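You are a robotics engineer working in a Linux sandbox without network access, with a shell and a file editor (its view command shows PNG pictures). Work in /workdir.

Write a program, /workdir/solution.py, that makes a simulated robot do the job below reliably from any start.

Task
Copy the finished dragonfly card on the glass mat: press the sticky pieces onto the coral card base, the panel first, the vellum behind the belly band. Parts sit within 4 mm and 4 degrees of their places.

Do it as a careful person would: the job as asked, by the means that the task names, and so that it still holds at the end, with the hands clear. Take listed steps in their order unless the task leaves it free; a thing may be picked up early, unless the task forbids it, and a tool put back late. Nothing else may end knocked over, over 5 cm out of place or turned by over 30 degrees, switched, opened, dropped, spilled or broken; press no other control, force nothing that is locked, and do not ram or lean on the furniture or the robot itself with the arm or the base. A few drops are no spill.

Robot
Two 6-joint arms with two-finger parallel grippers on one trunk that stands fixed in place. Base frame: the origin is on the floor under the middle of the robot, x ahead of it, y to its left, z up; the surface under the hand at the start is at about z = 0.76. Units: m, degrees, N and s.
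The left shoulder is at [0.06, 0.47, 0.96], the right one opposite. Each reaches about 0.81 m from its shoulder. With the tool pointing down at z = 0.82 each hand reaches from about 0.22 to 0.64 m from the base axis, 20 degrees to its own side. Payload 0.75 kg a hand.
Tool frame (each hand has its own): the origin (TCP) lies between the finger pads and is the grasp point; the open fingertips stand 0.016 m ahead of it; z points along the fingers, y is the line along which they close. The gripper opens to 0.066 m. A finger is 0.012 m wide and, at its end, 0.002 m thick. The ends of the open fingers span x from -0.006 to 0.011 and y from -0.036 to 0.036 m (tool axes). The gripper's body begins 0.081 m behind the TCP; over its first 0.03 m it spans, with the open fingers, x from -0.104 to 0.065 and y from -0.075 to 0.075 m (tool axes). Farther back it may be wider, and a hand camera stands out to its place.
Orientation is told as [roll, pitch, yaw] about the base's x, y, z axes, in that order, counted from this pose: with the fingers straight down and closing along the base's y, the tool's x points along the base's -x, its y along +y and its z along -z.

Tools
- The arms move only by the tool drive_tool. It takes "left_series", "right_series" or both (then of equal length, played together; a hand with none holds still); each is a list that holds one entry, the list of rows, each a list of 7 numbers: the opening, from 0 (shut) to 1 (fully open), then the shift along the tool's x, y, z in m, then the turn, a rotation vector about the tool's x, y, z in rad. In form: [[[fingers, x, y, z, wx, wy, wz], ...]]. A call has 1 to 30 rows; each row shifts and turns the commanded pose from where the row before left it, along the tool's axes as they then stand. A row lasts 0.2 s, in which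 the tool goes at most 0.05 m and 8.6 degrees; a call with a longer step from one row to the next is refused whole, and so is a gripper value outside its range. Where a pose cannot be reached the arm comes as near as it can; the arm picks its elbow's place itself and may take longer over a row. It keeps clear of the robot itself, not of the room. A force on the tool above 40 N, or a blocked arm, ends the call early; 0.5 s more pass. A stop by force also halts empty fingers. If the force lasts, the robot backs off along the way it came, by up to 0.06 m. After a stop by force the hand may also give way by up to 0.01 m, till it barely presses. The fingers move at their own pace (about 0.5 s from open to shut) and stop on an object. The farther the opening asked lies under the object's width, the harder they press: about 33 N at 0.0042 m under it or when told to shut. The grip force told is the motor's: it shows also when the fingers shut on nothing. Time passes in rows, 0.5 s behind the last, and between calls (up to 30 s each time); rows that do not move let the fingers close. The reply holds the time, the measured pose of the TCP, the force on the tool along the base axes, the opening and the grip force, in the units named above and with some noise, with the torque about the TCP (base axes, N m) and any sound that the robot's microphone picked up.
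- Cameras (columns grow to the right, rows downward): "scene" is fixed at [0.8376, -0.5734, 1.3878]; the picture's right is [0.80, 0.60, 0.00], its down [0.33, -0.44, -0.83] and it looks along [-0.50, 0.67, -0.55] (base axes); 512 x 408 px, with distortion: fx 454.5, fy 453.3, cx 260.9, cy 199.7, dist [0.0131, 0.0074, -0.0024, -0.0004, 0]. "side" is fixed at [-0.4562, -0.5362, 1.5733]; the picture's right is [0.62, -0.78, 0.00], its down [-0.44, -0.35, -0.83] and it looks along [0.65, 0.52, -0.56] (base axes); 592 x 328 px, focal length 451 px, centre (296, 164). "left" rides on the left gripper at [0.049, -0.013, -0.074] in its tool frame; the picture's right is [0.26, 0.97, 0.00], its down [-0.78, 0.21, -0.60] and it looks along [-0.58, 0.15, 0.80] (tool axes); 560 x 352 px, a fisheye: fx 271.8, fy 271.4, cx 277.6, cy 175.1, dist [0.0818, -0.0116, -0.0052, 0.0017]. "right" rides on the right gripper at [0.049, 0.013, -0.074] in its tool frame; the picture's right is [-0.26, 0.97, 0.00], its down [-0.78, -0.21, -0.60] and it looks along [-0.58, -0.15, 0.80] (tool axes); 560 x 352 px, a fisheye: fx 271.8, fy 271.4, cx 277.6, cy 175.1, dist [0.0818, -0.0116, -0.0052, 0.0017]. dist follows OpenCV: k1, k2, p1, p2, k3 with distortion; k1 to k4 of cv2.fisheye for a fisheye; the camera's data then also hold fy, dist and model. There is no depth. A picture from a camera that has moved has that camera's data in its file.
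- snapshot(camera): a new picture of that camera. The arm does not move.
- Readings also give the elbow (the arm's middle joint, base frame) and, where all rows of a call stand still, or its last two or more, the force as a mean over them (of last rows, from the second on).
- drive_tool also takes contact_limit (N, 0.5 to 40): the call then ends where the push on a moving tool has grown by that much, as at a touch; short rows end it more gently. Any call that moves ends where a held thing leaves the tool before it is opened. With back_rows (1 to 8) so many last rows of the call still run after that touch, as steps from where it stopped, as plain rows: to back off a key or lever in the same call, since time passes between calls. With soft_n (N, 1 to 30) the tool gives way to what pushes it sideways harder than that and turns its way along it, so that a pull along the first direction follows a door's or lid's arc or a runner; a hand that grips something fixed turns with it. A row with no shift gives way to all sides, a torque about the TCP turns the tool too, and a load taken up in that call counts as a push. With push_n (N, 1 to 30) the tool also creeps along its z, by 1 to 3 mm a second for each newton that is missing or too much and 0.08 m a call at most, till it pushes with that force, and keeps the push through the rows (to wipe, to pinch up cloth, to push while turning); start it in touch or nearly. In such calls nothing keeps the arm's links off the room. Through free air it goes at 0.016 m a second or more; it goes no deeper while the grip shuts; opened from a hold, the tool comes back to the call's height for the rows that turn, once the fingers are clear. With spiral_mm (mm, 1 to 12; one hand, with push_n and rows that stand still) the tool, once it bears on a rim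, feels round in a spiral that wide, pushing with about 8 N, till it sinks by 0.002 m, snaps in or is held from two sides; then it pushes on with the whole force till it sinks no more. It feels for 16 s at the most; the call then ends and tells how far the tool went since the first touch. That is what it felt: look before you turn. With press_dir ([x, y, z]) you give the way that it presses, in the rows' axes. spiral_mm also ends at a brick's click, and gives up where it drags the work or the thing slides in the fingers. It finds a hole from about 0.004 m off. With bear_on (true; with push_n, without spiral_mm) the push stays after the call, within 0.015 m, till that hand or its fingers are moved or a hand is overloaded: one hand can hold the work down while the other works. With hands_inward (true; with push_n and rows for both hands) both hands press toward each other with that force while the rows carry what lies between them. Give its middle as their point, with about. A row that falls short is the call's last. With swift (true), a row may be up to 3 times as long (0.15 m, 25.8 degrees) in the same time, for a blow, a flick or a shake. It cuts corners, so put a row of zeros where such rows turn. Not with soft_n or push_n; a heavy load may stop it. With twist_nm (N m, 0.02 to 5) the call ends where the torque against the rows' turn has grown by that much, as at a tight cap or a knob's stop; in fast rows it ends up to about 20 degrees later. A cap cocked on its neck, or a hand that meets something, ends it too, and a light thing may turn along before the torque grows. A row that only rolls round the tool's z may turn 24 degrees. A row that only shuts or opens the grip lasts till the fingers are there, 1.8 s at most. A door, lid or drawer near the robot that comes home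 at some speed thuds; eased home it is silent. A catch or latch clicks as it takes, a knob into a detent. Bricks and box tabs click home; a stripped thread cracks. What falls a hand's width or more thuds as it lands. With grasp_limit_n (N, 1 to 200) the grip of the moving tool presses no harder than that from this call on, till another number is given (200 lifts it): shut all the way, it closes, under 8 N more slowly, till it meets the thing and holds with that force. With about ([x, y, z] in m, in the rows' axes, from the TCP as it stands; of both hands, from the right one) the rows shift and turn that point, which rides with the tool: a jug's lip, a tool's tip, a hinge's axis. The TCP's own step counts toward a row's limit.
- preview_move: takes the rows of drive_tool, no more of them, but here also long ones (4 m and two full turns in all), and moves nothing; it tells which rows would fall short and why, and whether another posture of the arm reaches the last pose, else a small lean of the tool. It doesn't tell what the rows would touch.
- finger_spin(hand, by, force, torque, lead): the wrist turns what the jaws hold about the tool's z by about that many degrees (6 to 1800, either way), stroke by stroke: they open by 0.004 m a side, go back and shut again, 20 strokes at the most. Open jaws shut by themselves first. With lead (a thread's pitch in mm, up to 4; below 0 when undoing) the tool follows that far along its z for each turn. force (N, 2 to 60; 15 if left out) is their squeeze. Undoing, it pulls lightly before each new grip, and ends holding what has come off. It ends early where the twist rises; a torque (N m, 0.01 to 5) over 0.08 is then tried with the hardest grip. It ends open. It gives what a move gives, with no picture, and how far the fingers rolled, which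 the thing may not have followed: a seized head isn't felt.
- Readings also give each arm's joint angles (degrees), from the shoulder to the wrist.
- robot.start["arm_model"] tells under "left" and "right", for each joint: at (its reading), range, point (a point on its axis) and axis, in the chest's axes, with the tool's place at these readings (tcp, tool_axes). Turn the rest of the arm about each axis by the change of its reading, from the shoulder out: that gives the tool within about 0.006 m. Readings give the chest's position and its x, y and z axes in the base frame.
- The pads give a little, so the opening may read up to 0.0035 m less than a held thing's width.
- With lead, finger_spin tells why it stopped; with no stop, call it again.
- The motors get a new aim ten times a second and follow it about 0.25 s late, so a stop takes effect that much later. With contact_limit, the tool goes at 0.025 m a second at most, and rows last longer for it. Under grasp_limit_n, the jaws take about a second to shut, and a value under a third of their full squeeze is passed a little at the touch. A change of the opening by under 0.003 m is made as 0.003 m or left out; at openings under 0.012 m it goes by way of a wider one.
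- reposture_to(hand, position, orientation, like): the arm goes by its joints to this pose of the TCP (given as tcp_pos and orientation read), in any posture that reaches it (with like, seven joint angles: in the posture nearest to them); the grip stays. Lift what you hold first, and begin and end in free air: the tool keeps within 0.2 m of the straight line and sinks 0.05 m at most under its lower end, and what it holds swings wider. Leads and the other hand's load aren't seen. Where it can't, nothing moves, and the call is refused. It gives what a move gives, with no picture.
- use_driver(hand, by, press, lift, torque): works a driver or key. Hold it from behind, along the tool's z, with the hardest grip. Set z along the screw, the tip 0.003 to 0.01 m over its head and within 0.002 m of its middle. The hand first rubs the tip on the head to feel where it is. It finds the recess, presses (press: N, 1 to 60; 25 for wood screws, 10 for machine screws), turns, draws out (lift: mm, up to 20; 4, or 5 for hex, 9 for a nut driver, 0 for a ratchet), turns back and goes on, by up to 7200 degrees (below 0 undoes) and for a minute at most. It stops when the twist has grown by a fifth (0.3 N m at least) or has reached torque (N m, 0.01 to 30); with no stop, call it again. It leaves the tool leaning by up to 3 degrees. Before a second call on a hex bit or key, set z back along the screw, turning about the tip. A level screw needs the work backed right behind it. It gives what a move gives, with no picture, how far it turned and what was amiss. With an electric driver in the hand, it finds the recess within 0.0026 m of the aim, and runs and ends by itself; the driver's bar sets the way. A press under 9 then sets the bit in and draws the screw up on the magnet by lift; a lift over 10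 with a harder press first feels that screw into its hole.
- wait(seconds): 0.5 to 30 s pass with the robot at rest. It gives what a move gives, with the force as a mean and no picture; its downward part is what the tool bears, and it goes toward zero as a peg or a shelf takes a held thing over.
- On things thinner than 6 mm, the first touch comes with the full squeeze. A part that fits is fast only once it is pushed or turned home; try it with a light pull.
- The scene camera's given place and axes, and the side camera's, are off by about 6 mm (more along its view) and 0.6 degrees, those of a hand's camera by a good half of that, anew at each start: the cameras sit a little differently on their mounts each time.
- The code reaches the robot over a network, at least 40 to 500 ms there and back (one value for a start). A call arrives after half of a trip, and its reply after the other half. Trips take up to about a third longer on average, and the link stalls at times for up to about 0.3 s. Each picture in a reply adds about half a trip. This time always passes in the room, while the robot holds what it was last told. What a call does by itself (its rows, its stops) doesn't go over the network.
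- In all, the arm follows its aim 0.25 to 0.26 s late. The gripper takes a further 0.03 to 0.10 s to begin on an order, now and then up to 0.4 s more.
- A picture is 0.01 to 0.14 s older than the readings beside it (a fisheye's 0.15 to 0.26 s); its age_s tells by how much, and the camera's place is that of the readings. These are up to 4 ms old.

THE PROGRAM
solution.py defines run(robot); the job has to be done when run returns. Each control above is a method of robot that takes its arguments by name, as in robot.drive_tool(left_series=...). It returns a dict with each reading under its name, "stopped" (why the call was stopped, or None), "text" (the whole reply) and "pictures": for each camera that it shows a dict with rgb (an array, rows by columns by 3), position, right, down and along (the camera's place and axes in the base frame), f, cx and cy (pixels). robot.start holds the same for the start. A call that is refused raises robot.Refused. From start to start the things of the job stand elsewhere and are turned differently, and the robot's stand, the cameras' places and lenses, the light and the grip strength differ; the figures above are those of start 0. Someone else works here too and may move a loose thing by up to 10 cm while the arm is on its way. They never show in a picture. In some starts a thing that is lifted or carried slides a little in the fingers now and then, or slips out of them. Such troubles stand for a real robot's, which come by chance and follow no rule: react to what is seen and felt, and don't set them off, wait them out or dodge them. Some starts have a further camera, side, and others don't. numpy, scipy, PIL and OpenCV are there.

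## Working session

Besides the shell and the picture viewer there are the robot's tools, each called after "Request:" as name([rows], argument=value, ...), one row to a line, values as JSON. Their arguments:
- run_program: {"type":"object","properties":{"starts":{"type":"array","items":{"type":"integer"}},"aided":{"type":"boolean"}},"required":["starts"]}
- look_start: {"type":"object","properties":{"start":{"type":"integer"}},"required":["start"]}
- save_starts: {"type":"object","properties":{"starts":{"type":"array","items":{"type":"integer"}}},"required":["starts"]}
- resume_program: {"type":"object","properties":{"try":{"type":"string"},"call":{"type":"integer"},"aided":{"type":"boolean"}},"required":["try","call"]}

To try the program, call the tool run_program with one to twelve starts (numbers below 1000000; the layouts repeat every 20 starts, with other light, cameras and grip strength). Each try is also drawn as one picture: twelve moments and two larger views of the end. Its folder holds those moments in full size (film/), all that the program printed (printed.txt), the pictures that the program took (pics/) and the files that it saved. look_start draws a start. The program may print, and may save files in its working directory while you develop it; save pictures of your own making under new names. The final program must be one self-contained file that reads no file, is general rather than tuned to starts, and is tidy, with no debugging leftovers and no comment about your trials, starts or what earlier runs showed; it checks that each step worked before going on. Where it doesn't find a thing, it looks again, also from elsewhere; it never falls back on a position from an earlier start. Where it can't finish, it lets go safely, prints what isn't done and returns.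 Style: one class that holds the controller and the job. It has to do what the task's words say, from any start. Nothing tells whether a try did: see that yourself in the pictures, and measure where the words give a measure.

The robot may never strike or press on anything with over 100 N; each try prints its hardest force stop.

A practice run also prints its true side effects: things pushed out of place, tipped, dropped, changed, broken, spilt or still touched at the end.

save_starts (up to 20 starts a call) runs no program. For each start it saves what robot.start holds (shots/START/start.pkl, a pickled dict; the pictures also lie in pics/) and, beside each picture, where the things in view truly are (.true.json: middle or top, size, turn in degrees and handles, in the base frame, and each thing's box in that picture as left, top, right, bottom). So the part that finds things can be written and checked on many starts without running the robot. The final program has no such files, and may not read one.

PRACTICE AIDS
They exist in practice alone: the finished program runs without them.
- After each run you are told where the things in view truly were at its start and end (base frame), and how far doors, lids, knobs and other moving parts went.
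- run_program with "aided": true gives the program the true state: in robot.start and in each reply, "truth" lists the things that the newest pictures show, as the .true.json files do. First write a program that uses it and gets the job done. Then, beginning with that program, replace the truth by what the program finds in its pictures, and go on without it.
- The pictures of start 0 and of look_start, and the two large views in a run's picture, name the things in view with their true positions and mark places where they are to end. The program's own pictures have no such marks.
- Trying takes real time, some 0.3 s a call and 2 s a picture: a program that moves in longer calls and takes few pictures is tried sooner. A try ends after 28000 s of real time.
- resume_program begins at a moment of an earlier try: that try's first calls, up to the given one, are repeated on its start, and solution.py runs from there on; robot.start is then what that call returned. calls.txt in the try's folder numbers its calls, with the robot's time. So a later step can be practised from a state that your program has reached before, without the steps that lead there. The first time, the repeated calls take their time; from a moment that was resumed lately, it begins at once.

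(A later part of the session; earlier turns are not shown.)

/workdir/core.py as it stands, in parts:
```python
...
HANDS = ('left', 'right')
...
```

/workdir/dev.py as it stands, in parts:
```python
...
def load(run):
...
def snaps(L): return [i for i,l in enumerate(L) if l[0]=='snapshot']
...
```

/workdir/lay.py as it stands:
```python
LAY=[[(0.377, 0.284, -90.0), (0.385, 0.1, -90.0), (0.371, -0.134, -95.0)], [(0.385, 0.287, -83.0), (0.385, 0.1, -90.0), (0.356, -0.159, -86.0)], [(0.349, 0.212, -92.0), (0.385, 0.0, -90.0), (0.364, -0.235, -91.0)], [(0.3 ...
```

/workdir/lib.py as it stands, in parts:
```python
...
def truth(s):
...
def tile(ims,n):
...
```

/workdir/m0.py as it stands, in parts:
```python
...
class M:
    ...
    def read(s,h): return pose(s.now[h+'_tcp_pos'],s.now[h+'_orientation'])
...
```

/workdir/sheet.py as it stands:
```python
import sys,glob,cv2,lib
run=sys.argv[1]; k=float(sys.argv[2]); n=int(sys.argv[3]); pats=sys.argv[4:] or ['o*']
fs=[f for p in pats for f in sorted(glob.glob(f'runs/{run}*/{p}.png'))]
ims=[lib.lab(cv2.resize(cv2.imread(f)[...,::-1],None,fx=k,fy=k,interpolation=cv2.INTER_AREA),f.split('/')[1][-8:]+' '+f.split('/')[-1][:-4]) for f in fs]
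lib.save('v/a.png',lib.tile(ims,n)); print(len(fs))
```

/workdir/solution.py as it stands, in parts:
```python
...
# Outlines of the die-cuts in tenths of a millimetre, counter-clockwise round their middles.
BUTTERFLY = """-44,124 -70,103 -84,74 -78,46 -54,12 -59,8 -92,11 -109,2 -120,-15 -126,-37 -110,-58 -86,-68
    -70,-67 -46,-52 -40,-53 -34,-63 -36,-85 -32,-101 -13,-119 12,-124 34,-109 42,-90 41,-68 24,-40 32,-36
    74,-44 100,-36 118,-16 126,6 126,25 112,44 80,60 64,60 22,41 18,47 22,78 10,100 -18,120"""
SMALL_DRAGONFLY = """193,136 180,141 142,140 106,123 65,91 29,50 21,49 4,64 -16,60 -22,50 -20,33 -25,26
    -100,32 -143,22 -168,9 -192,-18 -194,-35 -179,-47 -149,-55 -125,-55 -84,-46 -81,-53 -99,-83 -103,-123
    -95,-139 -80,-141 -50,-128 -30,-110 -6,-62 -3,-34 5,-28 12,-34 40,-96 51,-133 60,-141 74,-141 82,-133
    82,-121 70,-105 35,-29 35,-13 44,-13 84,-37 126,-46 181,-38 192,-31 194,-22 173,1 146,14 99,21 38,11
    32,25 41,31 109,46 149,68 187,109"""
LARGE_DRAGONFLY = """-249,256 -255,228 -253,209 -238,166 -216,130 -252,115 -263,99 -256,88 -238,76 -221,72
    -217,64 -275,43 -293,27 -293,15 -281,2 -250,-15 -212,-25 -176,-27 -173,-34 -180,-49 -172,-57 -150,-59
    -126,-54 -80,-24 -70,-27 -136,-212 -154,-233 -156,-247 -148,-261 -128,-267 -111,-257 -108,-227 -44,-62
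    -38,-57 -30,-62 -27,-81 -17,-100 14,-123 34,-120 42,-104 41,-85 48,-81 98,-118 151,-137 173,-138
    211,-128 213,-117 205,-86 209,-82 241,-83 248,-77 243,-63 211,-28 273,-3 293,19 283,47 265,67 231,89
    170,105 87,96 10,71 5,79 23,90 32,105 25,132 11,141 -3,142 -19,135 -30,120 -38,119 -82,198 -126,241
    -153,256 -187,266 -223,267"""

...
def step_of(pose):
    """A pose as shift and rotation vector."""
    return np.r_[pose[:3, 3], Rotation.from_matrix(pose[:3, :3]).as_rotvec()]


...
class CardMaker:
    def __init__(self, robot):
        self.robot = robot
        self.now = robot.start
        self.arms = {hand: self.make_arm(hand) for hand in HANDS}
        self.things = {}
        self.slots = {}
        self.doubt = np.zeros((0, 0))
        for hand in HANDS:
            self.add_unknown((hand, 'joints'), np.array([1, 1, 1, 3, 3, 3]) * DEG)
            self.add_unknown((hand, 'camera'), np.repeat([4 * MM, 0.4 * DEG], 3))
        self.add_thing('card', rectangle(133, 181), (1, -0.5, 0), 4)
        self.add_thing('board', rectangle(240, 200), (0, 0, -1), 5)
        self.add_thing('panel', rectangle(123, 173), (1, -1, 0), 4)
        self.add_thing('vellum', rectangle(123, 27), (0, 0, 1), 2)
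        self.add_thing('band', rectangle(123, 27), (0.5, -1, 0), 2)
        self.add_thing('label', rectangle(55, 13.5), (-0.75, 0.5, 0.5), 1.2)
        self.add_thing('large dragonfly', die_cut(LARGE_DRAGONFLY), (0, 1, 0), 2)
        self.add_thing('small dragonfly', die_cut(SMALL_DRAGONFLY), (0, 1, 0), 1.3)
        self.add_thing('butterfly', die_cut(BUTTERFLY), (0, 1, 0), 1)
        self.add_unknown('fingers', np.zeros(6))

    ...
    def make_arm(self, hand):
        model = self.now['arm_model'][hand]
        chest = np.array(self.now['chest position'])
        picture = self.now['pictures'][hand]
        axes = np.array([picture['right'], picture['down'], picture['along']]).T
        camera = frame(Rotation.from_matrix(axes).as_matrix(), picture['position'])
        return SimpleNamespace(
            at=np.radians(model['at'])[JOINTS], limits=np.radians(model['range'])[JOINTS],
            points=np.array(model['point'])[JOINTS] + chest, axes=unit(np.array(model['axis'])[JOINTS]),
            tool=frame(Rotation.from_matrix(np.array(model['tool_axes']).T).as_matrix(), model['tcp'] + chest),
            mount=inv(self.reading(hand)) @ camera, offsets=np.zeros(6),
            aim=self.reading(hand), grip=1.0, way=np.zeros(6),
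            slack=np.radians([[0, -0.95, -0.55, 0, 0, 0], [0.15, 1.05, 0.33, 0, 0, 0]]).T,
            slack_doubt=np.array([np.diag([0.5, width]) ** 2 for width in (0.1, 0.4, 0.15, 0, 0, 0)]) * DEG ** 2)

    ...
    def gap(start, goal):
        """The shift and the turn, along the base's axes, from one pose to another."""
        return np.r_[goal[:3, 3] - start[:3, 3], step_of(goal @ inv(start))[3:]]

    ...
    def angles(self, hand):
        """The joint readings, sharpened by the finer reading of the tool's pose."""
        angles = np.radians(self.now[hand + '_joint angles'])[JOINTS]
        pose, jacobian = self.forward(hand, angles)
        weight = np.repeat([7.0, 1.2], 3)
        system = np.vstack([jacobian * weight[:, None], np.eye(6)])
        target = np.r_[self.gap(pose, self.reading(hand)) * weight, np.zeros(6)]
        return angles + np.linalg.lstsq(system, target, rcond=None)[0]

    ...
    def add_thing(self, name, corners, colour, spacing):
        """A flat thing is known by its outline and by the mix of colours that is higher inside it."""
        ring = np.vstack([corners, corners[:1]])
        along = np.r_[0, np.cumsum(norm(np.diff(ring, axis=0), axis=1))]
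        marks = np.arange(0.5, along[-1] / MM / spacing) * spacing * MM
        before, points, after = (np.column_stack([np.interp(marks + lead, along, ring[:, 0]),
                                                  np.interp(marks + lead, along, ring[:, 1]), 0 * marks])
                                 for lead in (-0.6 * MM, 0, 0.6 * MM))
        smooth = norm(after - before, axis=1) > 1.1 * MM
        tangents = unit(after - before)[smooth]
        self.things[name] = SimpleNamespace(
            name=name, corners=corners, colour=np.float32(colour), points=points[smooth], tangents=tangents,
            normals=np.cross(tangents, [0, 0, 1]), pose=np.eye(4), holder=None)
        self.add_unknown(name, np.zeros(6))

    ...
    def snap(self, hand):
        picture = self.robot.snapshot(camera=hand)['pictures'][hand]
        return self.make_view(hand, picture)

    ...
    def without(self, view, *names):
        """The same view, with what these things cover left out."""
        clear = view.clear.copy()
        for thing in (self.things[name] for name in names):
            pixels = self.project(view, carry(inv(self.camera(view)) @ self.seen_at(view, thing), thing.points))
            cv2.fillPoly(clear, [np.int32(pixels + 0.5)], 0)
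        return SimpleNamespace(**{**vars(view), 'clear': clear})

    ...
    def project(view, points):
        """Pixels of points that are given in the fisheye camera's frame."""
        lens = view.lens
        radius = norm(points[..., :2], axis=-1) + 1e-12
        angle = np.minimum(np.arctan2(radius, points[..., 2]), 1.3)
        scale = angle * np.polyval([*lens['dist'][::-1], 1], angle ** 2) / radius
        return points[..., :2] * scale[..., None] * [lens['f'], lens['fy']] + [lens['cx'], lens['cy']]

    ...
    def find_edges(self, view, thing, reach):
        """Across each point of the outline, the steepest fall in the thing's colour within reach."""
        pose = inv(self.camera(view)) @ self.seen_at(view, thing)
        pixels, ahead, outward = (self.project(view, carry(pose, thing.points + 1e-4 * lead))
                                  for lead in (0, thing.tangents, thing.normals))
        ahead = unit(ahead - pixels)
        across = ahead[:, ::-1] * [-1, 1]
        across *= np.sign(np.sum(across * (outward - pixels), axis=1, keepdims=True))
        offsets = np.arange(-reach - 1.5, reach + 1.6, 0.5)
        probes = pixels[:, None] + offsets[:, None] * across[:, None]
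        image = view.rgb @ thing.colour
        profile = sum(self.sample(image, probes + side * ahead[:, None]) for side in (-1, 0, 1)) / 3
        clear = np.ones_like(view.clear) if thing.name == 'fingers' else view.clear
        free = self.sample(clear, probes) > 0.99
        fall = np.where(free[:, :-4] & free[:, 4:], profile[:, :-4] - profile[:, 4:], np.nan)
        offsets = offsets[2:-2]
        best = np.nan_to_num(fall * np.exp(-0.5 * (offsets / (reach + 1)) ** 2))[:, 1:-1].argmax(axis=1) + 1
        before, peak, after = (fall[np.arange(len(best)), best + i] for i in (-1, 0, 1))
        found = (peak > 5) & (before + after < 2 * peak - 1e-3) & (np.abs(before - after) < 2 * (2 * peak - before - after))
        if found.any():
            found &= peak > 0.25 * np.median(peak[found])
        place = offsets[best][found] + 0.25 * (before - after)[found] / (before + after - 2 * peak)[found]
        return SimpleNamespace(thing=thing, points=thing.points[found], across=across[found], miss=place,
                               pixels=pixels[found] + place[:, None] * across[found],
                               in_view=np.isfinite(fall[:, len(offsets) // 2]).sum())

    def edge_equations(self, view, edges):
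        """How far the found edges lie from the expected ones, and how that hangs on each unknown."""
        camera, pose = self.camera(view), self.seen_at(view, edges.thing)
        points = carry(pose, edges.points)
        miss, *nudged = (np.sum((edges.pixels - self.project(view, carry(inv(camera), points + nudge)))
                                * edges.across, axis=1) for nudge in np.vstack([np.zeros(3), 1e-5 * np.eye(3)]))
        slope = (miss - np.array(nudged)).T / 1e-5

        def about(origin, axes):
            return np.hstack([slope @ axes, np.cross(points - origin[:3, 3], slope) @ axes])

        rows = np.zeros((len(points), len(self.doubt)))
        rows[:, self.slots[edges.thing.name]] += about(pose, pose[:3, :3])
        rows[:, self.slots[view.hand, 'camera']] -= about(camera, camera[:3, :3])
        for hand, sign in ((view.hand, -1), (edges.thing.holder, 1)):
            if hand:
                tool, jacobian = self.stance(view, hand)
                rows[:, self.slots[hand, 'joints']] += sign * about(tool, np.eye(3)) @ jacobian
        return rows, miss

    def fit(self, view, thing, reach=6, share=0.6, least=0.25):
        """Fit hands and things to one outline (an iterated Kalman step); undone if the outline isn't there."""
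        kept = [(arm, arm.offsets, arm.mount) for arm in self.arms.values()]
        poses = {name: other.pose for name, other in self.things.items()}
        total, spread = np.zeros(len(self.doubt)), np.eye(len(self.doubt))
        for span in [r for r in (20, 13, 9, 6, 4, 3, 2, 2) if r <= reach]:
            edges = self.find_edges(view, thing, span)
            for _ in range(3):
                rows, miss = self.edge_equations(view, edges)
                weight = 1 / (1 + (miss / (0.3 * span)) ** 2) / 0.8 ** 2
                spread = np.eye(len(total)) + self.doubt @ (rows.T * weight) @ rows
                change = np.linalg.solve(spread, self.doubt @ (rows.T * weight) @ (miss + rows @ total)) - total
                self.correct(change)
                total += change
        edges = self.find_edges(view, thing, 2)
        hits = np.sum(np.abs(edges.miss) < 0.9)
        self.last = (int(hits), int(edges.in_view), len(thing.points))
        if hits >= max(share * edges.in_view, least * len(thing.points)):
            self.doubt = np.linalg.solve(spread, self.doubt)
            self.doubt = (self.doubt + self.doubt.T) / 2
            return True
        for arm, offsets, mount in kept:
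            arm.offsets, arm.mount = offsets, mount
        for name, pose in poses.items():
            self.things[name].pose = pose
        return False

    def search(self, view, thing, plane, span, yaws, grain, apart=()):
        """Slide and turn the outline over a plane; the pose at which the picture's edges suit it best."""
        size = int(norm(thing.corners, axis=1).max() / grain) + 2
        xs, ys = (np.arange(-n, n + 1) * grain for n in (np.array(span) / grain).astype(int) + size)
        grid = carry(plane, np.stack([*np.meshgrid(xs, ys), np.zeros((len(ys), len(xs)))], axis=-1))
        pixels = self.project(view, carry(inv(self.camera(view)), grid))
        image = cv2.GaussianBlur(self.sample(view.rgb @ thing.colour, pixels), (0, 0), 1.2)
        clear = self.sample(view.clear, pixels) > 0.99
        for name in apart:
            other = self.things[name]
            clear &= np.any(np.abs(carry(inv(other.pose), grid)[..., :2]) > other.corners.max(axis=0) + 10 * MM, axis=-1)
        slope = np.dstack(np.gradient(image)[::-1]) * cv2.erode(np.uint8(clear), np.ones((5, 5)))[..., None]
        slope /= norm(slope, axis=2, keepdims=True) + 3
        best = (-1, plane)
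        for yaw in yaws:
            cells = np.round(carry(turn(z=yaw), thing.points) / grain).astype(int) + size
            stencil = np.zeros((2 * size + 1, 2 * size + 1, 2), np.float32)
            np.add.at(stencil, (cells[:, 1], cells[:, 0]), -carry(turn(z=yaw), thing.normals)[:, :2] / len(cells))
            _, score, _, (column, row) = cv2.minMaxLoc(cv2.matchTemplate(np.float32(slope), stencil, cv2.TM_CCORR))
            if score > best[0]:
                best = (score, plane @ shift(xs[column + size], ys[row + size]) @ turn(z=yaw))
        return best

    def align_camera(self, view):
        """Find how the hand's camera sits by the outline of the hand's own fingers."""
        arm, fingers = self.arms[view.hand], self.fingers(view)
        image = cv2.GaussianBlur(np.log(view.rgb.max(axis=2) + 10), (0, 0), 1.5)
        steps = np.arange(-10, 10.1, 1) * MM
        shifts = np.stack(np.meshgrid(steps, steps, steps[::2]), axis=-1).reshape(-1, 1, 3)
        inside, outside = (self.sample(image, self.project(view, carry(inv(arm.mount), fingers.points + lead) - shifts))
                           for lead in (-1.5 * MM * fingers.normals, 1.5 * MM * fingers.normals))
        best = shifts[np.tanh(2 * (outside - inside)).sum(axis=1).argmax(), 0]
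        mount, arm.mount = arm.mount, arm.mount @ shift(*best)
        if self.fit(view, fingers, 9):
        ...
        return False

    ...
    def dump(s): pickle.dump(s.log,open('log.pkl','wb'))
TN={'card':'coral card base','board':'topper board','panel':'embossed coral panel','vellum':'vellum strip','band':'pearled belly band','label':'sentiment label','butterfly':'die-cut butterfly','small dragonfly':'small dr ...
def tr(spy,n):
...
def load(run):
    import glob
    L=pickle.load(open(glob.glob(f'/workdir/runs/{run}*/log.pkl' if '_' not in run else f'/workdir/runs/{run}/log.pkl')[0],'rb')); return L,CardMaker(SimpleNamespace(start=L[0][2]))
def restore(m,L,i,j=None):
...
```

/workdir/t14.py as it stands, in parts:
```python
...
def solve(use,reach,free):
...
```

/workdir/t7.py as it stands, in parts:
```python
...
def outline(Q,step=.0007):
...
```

View /workdir/v/a.png

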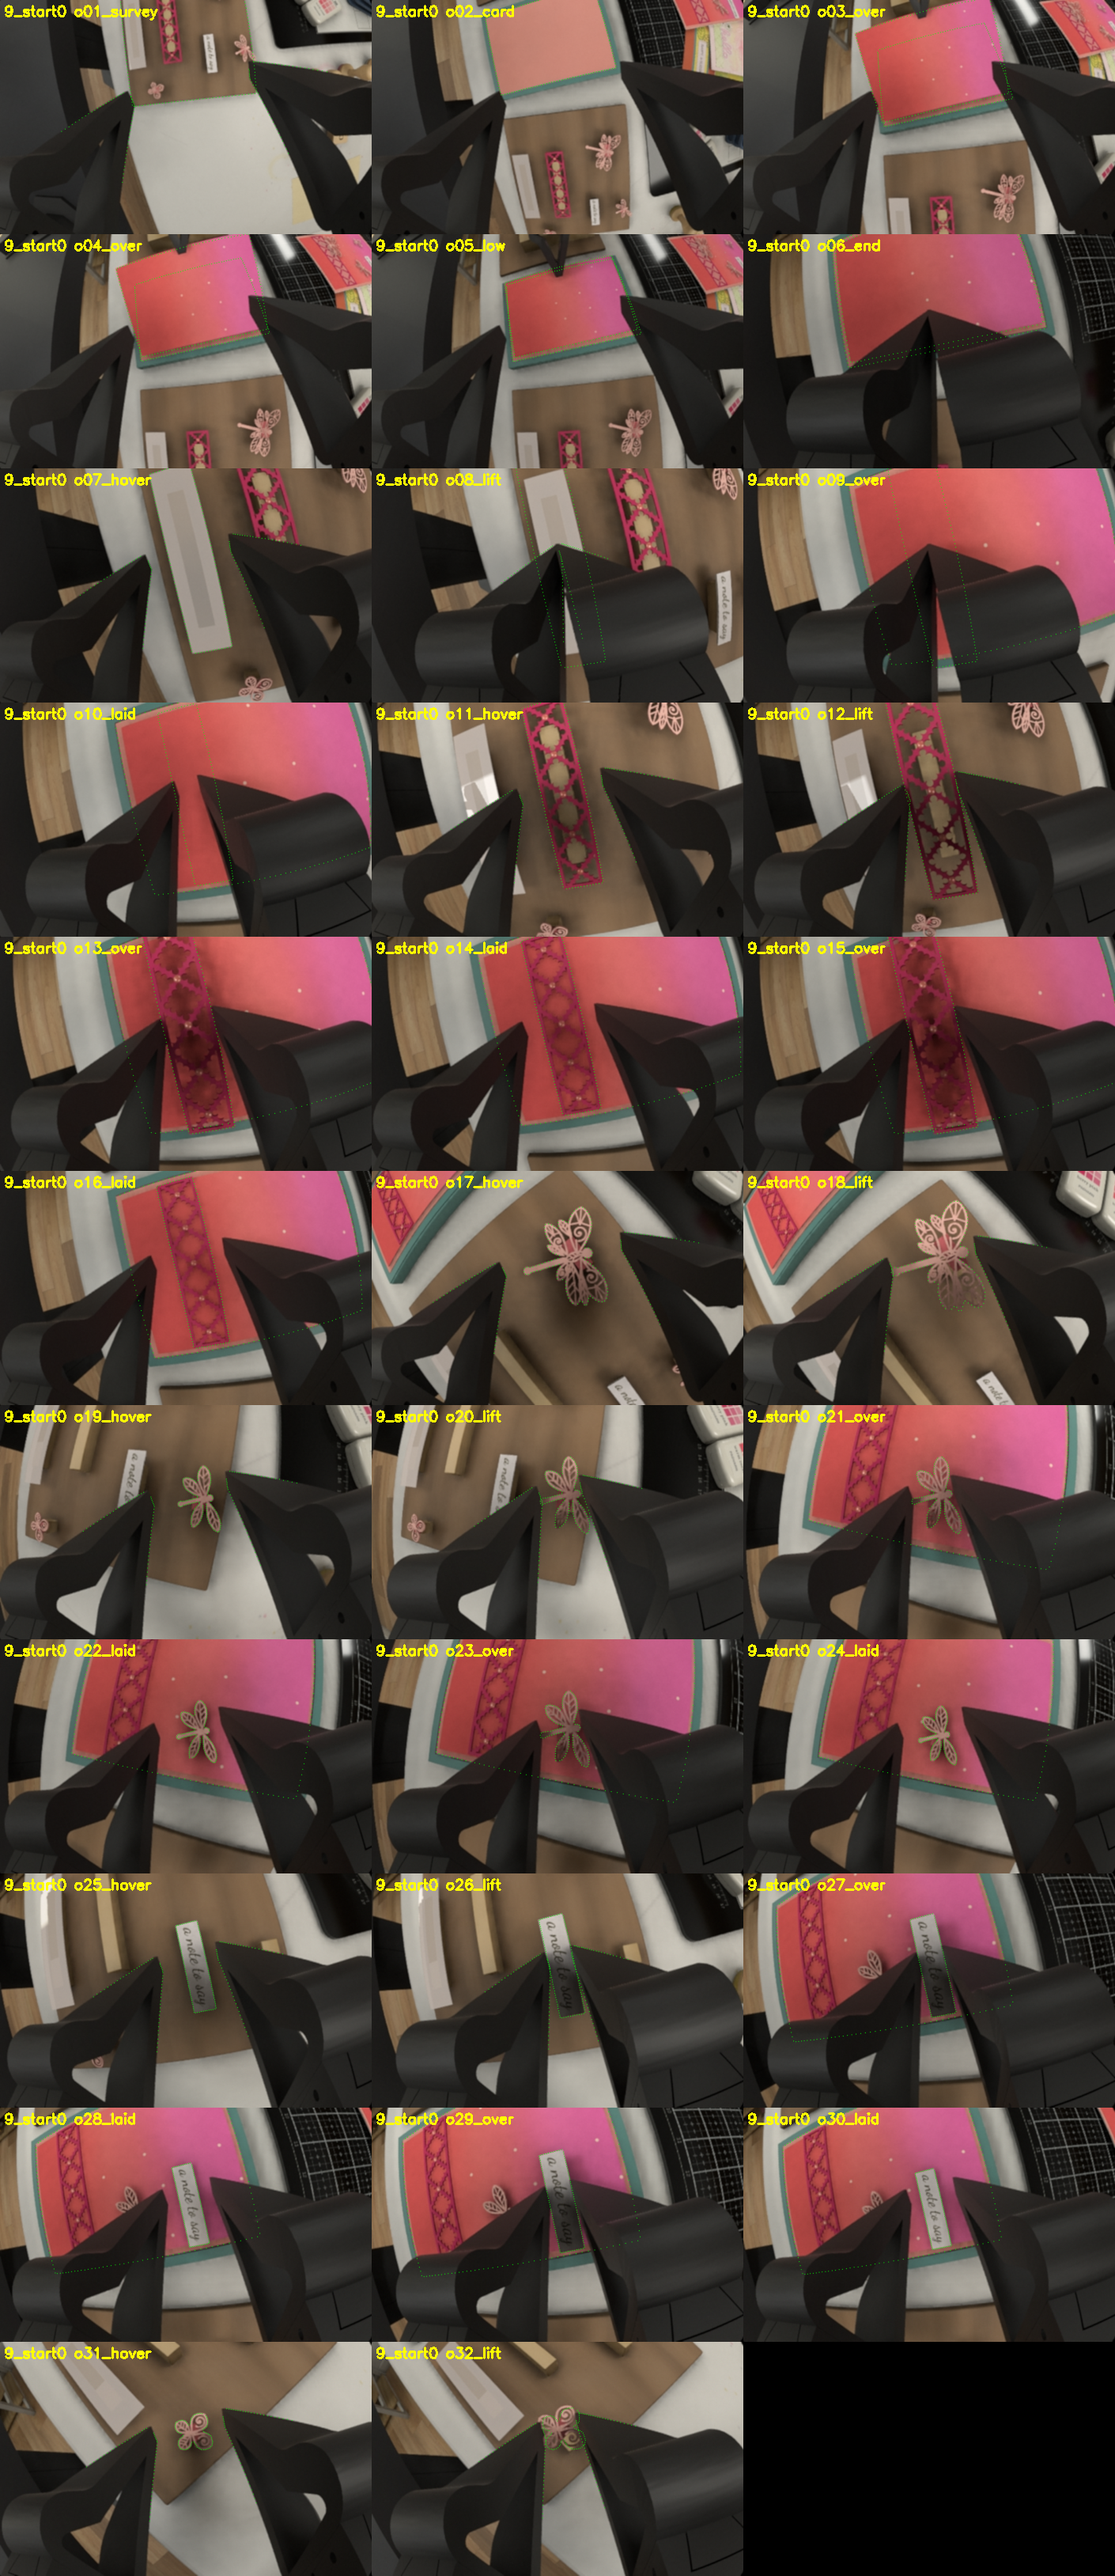

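```bash
cd /workdir && head -12 runs/027*/printed.txt | cut -c1-200; tail -22 runs/026*/printed.txt | cut -c1-160; python3 - <<'E'
exec(open('core.py').read()); exec(open('dev.py').read())
L,m=load('028')
for h in HANDS:
    q=np.array([l[2][h+'_joint angles'] for l in L[1:] if h+'_joint angles' in l[2]])
    print(h,q.min(0),q.max(0))
print([ (k, v if k!='pictures' else list(v)) for k,v in L[snaps(L)[0]][2].items() if k!='truth'])
i=[i for i,l in enumerate(L) if l[0]=='drive_tool'][5]
print({k:v for k,v in L[i][2].items() if k not in('truth','pictures')}, L[i][2].get('pictures',{}).keys())
E
python3 sheet.py 027 0.7 2 'o01*' 'o05*'
```

```text
resumed; differs by [-0.  0.  0.]
True (53, 55, 156) True (49, 55, 148)
True (148, 148, 148)
 touch [-0.71  0.89  1.25  0.28 -0.24 -0.11] None
 push 10 [ 0.    2.8   0.91 -2.81  1.16  0.  ] moved [-0.13 -0.24 -0.15 -0.38 -1.08  0.71] [5.12, 9.86, 21.19]
 touch [ 2.31  2.47  1.11  0.27 -0.22 -0.01] None
 push 10 [ 0.    2.63  0.86 -2.86  0.97  0.  ] moved [ 0.41 -0.07 -0.24 -0.75 -1.18  1.17] [-4.26, -1.18, 20.92]
 touch [-0.49  0.58  0.88 -0.05  0.16  0.19] None
 push 10 [ 0.    2.98  0.96 -2.88  1.29  0.  ] moved [ 0.08 -0.02 -0.22 -0.66 -1.28  0.58] [-1.92, 2.27, 20.06]
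([0.341, 0.1, 0.781], -90.0, 0, [0.78, 0.781])
band hover True (141, 141, 148) [ 355.24 -135.44  782.28    0.      0.    -95.69]
 down [ 2.02 -0.37  0.56  0.   -0.45 -0.42]
resumed; differs by [0. 0. 0.]
before ([0.386, 0.099, 0.779], -90.0, 0, [0.778, 0.78]) ([0.385, 0.1, 0.777], -90.0, 0, [0.776, 0.778])
0.062 [63.22  4.51  1.16] [-12.6, -16.4, 5.6] ([0.386, 0.1, 0.779], -90.0, 0, [0.777, 0.78]) ([0.386, 0.101, 0.777], -90.0, 0, [0.776, 0.777])
0.058 [58.54  8.97  2.53] [-11.5, -15.4, 4.8] ([0.387, 0.101, 0.779], -90.0, 0, [0.777, 0.78]) ([0.386, 0.102, 0.777], -90.0, 0, [0.776, 0.777])
0.054 [53.92 12.01  2.98] [-10.3, -12.5, 3.4] ([0.387, 0.101, 0.779], -90.0, 0, [0.777, 0.78]) ([0.386, 0.102, 0.777], -90.0, 0, [0.776, 0.777])
TRY 0.014 True (117, 117, 148)
   10 792.8 0.0268 ([0.297, -0.127, 0.788], -95.0, 31, [0.782, 0.795]) (0, [0.76, 0.782])
   25 807.5 0.0268 ([0.298, -0.129, 0.792], -95.0, 18, [0.775, 0.81]) (0, [0.76, 0.782])
   35 817.4 0.0268 ([0.297, -0.132, 0.798], -95.0, 18, [0.777, 0.82]) (0, [0.76, 0.782])
   45 827.0 0.0268 ([0.296, -0.133, 0.808], -95.0, 19, [0.786, 0.83]) (0, [0.76, 0.782])
   60 843.0 0.0268 ([0.295, -0.133, 0.824], -95.0, 19, [0.802, 0.845]) (0, [0.76, 0.782])
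   d45 825.7 0.0268 ([0.341, 0.094, 0.806], -90.0, 19, [0.785, 0.828]) (0, [0.76, 0.782])
   d30 810.3 0.0268 ([0.341, 0.098, 0.796], -90.0, 19, [0.78, 0.813]) (0, [0.76, 0.782])
   d20 800.3 0.0268 ([0.341, 0.1, 0.791], -90.0, 19, [0.78, 0.803]) (0, [0.76, 0.782])
   d13 792.1 0.0268 ([0.342, 0.101, 0.787], -90.0, 19, [0.78, 0.795]) (0, [0.76, 0.782])
   d8 788.9 0.0268 ([0.341, 0.102, 0.786], -90.0, 19, [0.78, 0.791]) (0, [0.76, 0.782])
   end 813.9 0.0397 ([0.341, 0.101, 0.781], -90.0, 1, [0.78, 0.782]) (0, [0.76, 0.782])
left [-10.3 -13.6   0.  108.4  -2.3  38.4 -64.6] [ 29.6  30.5   0.  126.1  86.2  78.5  94.7]
right [21.   2.5  0.  29.8  0.2 18.1 28.6] [ 61.3  69.3   0.  145.5 127.1  88.7 164.1]
[('stopped', None), ('text', 'taken'), ('taken', ''), ('pictures', ['right'])]
{'stopped': None, 'text': "time_s: 26.3\nleft_tcp_pos: [0.3734, 0.3594, 0.8768]\nleft_orientation: [-48.7, -0.3, -3.8]\nleft_ft_force: [-0.6, 0.1, 2.5]\nleft_mean force: [0.61, -0.4, 2.73]\nleft_wrist_torque: [0.19, -0.07, 0.01]\nleft_gripper_width: 0.0238\nleft_grasp_force: 0.0\nleft_joint angles: [-6.9, 14.0, 0.0, 125.5, 54.2, 65.6, -45.9]\nleft_elbow: [0.1888, 0.4858, 1.2367]\nright_tcp_pos: [0.3901, -0.0076, 0.9297]\nright_orientation: [-1.7, 53.0, -92.9]\nright_ft_force: [5.8, 5.5, -3.3]\nright_mean force: [5.28, 5.06, -3.71]\nright_wrist_torque: [-0.02, 0.04, 0.09]\nright_gripper_width: 0.0659\nright_grasp_force: 0.1\nright_joint angles: [42.7, 26.6, 0.0, 93.8, 67.6, 38.8, 86.8]\nright_elbow: [0.1981, -0.343, 1.202]\nleft joints allow a turn about the tool's z of: [130.0, -220.0]\nchest position: [0.0001, -0.0001, 0.9601]\nchest axes: [[1.0, 0.0, 0.0], [0.0, 1.0, 0.0], [0.0, 0.0, 1.0]]", 'time_s': 26.3, 'left_tcp_pos': [0.3734, 0.3594, 0.8768], 'left_orientation': [-48.7, -0.3, -3.8], 'left_ft_force':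 [-0.6, 0.1, 2.5], 'left_mean force': [0.61, -0.4, 2.73], 'left_wrist_torque': [0.19, -0.07, 0.01], 'left_gripper_width': 0.0238, 'left_grasp_force': 0.0, 'left_joint angles': [-6.9, 14.0, 0.0, 125.5, 54.2, 65.6, -45.9], 'left_elbow': [0.1888, 0.4858, 1.2367], 'right_tcp_pos': [0.3901, -0.0076, 0.9297], 'right_orientation': [-1.7, 53.0, -92.9], 'right_ft_force': [5.8, 5.5, -3.3], 'right_mean force': [5.28, 5.06, -3.71], 'right_wrist_torque': [-0.02, 0.04, 0.09], 'right_gripper_width': 0.0659, 'right_grasp_force': 0.1, 'right_joint angles': [42.7, 26.6, 0.0, 93.8, 67.6, 38.8, 86.8], 'right_elbow': [0.1981, -0.343, 1.202], "left joints allow a turn about the tool's z of": [130.0, -220.0], 'chest position': [0.0001, -0.0001, 0.9601], 'chest axes': [[1.0, 0.0, 0.0], [0.0, 1.0, 0.0], [0.0, 0.0, 1.0]]} dict_keys([])
2
```

View /workdir/v/a.png

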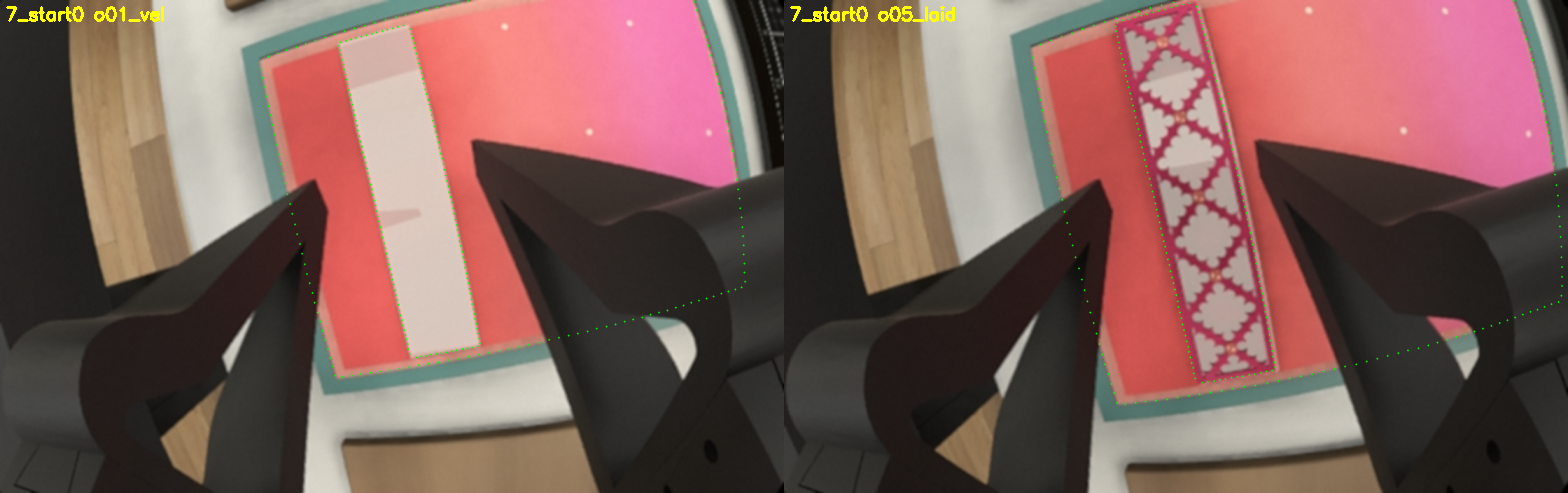

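```bash
cd /workdir && cat > job.py <<'EOF'
"""Assemble the dragonfly card: the panel goes on with the left hand, the toppers with the right.

The joints read some degrees off and stick, so the hand cameras lead: each picture is fitted to the known
outlines, and one Kalman filter tracks the joints' offsets, the cameras' mounts and the poses of all things.
A thing's frame lies in the middle of its top face, x to the robot's right and y away from it.
A hand's frame has the tool's axes and lies at the corner of the fingertips that leads when the hand leans.
"""
from contextlib import contextmanager
from types import SimpleNamespace

import cv2
import numpy as np
from numpy.linalg import inv, norm
from scipy.optimize import lsq_linear
from scipy.spatial.transform import Rotation

MM, DEG = 0.001, np.pi / 180
HANDS = ('left', 'right')
JOINTS = [0, 1, 3, 4, 5, 6]
SHOULDER = np.eye(6)[1]
EASY_RANGE = np.radians([(-100, 100), (-60, 65), (30, 165), (-170, 170), (15, 120), (-172, 172)])
STIFFNESS = np.array([43, 130, 227, 10, 37, 10])
TIP = np.array([-1.7, 0, 15.6]) * MM
PAD_MIDDLE = 5.1 * MM
FULL_OPENING = 66 * MM

TABLE, BOARD_TOP, CARD_TOP, PANEL_TOP, CROSSING, LOOKOUT = 0.760, 0.766, 0.778, 0.800, 0.806, 0.960
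POST = 15.8 * MM
PANEL_WIDTH, PANEL_THICKNESS, PANEL_OVERHANG = 123 * MM, 2 * MM, 12 * MM
PANEL_TILT = 32 * DEG
PRESS_FORCE, GRIP_FORCE = 8, 4.5
TRIES = 8

# Outlines of the die-cuts in tenths of a millimetre, counter-clockwise round their middles.
BUTTERFLY = """-44,124 -70,103 -84,74 -78,46 -54,12 -59,8 -92,11 -109,2 -120,-15 -126,-37 -110,-58 -86,-68
    -70,-67 -46,-52 -40,-53 -34,-63 -36,-85 -32,-101 -13,-119 12,-124 34,-109 42,-90 41,-68 24,-40 32,-36
    74,-44 100,-36 118,-16 126,6 126,25 112,44 80,60 64,60 22,41 18,47 22,78 10,100 -18,120"""
SMALL_DRAGONFLY = """193,136 180,141 142,140 106,123 65,91 29,50 21,49 4,64 -16,60 -22,50 -20,33 -25,26
    -100,32 -143,22 -168,9 -192,-18 -194,-35 -179,-47 -149,-55 -125,-55 -84,-46 -81,-53 -99,-83 -103,-123
    -95,-139 -80,-141 -50,-128 -30,-110 -6,-62 -3,-34 5,-28 12,-34 40,-96 51,-133 60,-141 74,-141 82,-133
    82,-121 70,-105 35,-29 35,-13 44,-13 84,-37 126,-46 181,-38 192,-31 194,-22 173,1 146,14 99,21 38,11
    32,25 41,31 109,46 149,68 187,109"""
LARGE_DRAGONFLY = """-249,256 -255,228 -253,209 -238,166 -216,130 -252,115 -263,99 -256,88 -238,76 -221,72
    -217,64 -275,43 -293,27 -293,15 -281,2 -250,-15 -212,-25 -176,-27 -173,-34 -180,-49 -172,-57 -150,-59
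    -126,-54 -80,-24 -70,-27 -136,-212 -154,-233 -156,-247 -148,-261 -128,-267 -111,-257 -108,-227 -44,-62
    -38,-57 -30,-62 -27,-81 -17,-100 14,-123 34,-120 42,-104 41,-85 48,-81 98,-118 151,-137 173,-138
    211,-128 213,-117 205,-86 209,-82 241,-83 248,-77 243,-63 211,-28 273,-3 293,19 283,47 265,67 231,89
    170,105 87,96 10,71 5,79 23,90 32,105 25,132 11,141 -3,142 -19,135 -30,120 -38,119 -82,198 -126,241
    -153,256 -187,266 -223,267"""

# The parts in the order of work, in mm and degrees. colour: the mix of red, green and blue that is higher
# inside the outline than outside; place: the top's middle on the model card; spots: where to press; seat: the
# post on the topper board; grip: x, y and turn; width and depth: of that grip; droop: how far it hangs down.
PARTS = {
    'panel': dict(outline=(123, 173), colour=(1, -1, 0), thickness=2, place=(0, 0, 2),
                  spots=[(0, 0), (0, 60), (0, -60)]),
    'vellum': dict(outline=(123, 27), colour=(0, 0, 1), thickness=0.4, place=(0, -44, 2.5),
                   spots=[(0, 0), (-25, 0), (-50, 0), (25, 0), (50, 0)],
                   seat=(0, -75), grip=(18, 0, 0), width=27, depth=7, droop=41),
    'band': dict(outline=(123, 27), colour=(0.5, -1, 0), thickness=0.7, place=(0, -44, 3.2),
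                 spots=[(0, 0), (-40, 0), (40, 0)], seat=(0, -20), grip=(0, 0, 0), width=26.5, depth=3),
    'large dragonfly': dict(outline=LARGE_DRAGONFLY, colour=(0, 1, 0), thickness=4, place=(-28.5, -28.2, 6.8),
                            spots=[(-3, 5)], seat=(-52, 56), grip=(-4, -4.8, -23.5), width=46.5, depth=4.5),
    'label': dict(outline=(55, 13.5), colour=(-0.75, 0.5, 0.5), thickness=2.5, place=(34.2, 48.7, 4.5),
                  spots=[(0, 0)], seat=(55, 35), grip=(0, 0, 0), width=13, depth=3),
    'small dragonfly': dict(outline=SMALL_DRAGONFLY, colour=(0, 1, 0), thickness=4, place=(32, 11.9, 6),
                            spots=[(3, -1)], seat=(52, 84), grip=(2.9, -3.3, 22.5), width=22.5, depth=4),
    'butterfly': dict(outline=BUTTERFLY, colour=(0, 1, 0), thickness=4, place=(-30.6, 57.1, 6),
                      spots=[(0, 1)], seat=(98, -50), grip=(-0.3, -0.6, -32), width=18.5, depth=4),
}
BASES = {
    'card': dict(outline=(133, 181), colour=(1, -0.5, 0)),
    'board': dict(outline=(240, 200), colour=(0, 0, -1)),
}

# A finger's silhouette as its camera sees it, in mm (the hand's frame, y counted outward from the pad).
FINGER_EDGES = [((9.85, 2.43, -1.09), (17.24, 17.99, -37.46)),
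                ((5.54, 0, -0.1), (0.51, 0, -0.5)),
                ((-0.14, -0.05, -1.04), (-14.8, 4.02, -41.55))]
FINGER_MIDDLE = (4.7, 8, -17.6)
FINGER_SHADOW = [(10.2, 2, 0.3), (10.2, 0, 0.3), (0, 0, -0.1), (-14.8, 4, -41.6), (-29.3, 8, -81.6), (-58.3, 8, -115.6),
                 (-58.3, 90, -115.6), (23.7, 90, -50.6), (23.7, 27, -45.6), (17.2, 18, -37.6)]


def frame(axes, origin):
    return np.vstack([np.column_stack([axes, origin]), [0, 0, 0, 1]])


def rotation(vector):
    return cv2.Rodrigues(np.array(vector, float))[0]


def shift(x=0.0, y=0.0, z=0.0):
    return frame(np.eye(3), [x, y, z])


def turn(x=0.0, y=0.0, z=0.0):
    return frame(rotation([x, y, z]), [0, 0, 0])


def step_of(pose):
    """A pose as shift and rotation vector."""
    return np.r_[pose[:3, 3], Rotation.from_matrix(pose[:3, :3]).as_rotvec()]


def pose_of(step):
    return frame(rotation(step[3:]), step[:3])


def gap(start, goal):
    """The shift and the turn, along the base's axes, from one pose to another."""
    return np.r_[goal[:3, 3] - start[:3, 3], step_of(goal @ inv(start))[3:]]


def carry(pose, points):
    return points @ pose[:3, :3].T + pose[:3, 3]


def unit(vectors):
    return vectors / (norm(vectors, axis=-1, keepdims=True) + 1e-12)


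def level(x, y, z):
    """The frame of a thing that lies square to the robot."""
    return shift(x, y, z) @ turn(z=-90 * DEG)


def levelled(pose):
    return shift(*pose[:3, 3]) @ turn(z=np.arctan2(pose[1, 0], pose[0, 0]))


def leaning(hand, angle=30 * DEG):
    """A hand in the frame of what it touches: the fingers close along y and the wrist leans to its own side."""
    return turn(z=np.pi * (hand == 'left')) @ turn(y=np.pi + angle)


def spread(slide, lift, tilt, spin):
    """The doubt about a flat thing's pose, from millimetres and degrees."""
    return np.array([slide * MM, slide * MM, lift * MM, tilt * DEG, tilt * DEG, spin * DEG])


def eased(count):
    parts = np.linspace(0, 1, count + 1)[1:]
    return parts ** 2 * (3 - 2 * parts)


class CardMaker:
    """A step that goes wrong raises InterruptedError and is tried afresh; a RuntimeError ends the job."""

    def __init__(self, robot):
        self.robot = robot
        self.now = robot.start
        self.arms = {hand: self.make_arm(hand) for hand in HANDS}
        self.things = {}
        self.slots = {}
        self.doubt = np.zeros((0, 0))
        for hand in HANDS:
            self.add_unknown((hand, 'joints'), np.array([1, 1, 1, 3, 3, 3]) * DEG)
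            self.add_unknown((hand, 'camera'), np.repeat([4 * MM, 0.4 * DEG], 3))
        for name, facts in {**BASES, **PARTS}.items():
            self.add_thing(name, **facts)
        self.add_unknown('fingers', np.zeros(6))

    # ---------------------------------------------------------------- kinematics

    def make_arm(self, hand):
        model = self.now['arm_model'][hand]
        chest = np.array(self.now['chest position'])
        picture = self.now['pictures'][hand]
        camera_axes = Rotation.from_matrix(np.transpose([picture['right'], picture['down'], picture['along']]))
        tool_axes = Rotation.from_matrix(np.transpose(model['tool_axes']))
        return SimpleNamespace(
            at=np.radians(model['at'])[JOINTS], limits=np.radians(model['range'])[JOINTS],
            points=np.array(model['point'])[JOINTS] + chest, axes=unit(np.array(model['axis'])[JOINTS]),
            tip=frame(tool_axes.as_matrix(), model['tcp'] + chest) @ shift(*TIP),
            mount=inv(self.reading(hand)) @ frame(camera_axes.as_matrix(), picture['position']), aligned=False,
            offsets=np.zeros(6), aim=self.reading(hand), grip=1.0,
            slack=np.radians([[0, -0.95, -0.55, 0, 0, 0], [0.15, 1.05, 0.33, 0, 0, 0]]).T,
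            slack_doubt=np.array([np.diag([0.5, width]) ** 2 for width in (0.1, 0.4, 0.15, 0, 0, 0)]) * DEG ** 2)

    def reading(self, hand):
        axes = Rotation.from_euler('xyz', self.now[hand + '_orientation'], degrees=True).as_matrix() * [-1, 1, -1]
        return frame(axes, self.now[hand + '_tcp_pos']) @ shift(*TIP)

    def forward(self, hand, angles):
        """The hand's pose at these joint angles, and its Jacobian."""
        arm = self.arms[hand]
        pose, points, axes = np.eye(4), [], []
        for point, axis, angle in zip(arm.points, arm.axes, angles - arm.at):
            points.append(carry(pose, point))
            axes.append(pose[:3, :3] @ axis)
            swing = rotation(axis * angle)
            pose = pose @ frame(swing, point - swing @ point)
        pose = pose @ arm.tip
        return pose, np.hstack([np.cross(axes, pose[:3, 3] - points), axes]).T

    def angles(self, hand):
        """The joint readings, sharpened by the finer reading of the tool's pose."""
        angles = np.radians(self.now[hand + '_joint angles'])[JOINTS]
        pose, jacobian = self.forward(hand, angles)
        weight = np.repeat([7.0, 1.2], 3)
        system = np.vstack([jacobian * weight[:, None], np.eye(6)])
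        target = np.r_[gap(pose, self.reading(hand)) * weight, np.zeros(6)]
        return angles + np.linalg.lstsq(system, target, rcond=None)[0]

    def stance(self, hand, angles=None):
        """The hand's true pose and Jacobian at these readings or the present ones, as far as pictures have shown."""
        return self.forward(hand, (self.angles(hand) if angles is None else angles) + self.arms[hand].offsets)

    def inverse(self, hand, goal, angles=None):
        """The readings that bring the hand nearest to a pose; at the end of a joint's range it tilts."""
        angles = np.clip(self.angles(hand) if angles is None else angles, *EASY_RANGE.T)
        weight = np.array([100, 100, 100, 1, 1, 5])
        for _ in range(40):
            pose, jacobian = self.stance(hand, angles)
            bounds = np.clip(EASY_RANGE.T - angles, -0.2, 0.2)
            change = lsq_linear(jacobian * weight[:, None], gap(pose, goal) * weight, bounds, 'bvls').x
            angles = angles + change
            if np.abs(change).max() < 1e-4:
                break
        return angles

    def nearest(self, hand, goal):
        return self.stance(hand, self.inverse(hand, goal))[0]

    # ---------------------------------------------------------------- motion

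    def command(self, hand, aims, **options):
        arm, rows = self.arms[hand], []
        for aim in aims:
            step = step_of(shift(*TIP) @ inv(arm.aim) @ aim @ shift(*-TIP))
            count = int(max(1, np.ceil(norm(step[:3]) / 0.048), np.ceil(norm(step[3:]) / 0.145)))
            step /= count
            rows += [[arm.grip, *rotation(step[3:] * i).T @ step[:3], *step[3:]] for i in range(count)]
            arm.aim = aim
        for first in range(0, len(rows), 30):
            series = [np.array(rows[first:first + 30]).tolist()]
            self.now = self.robot.drive_tool(**{hand + '_series': series}, **options)
            if self.now['stopped']:
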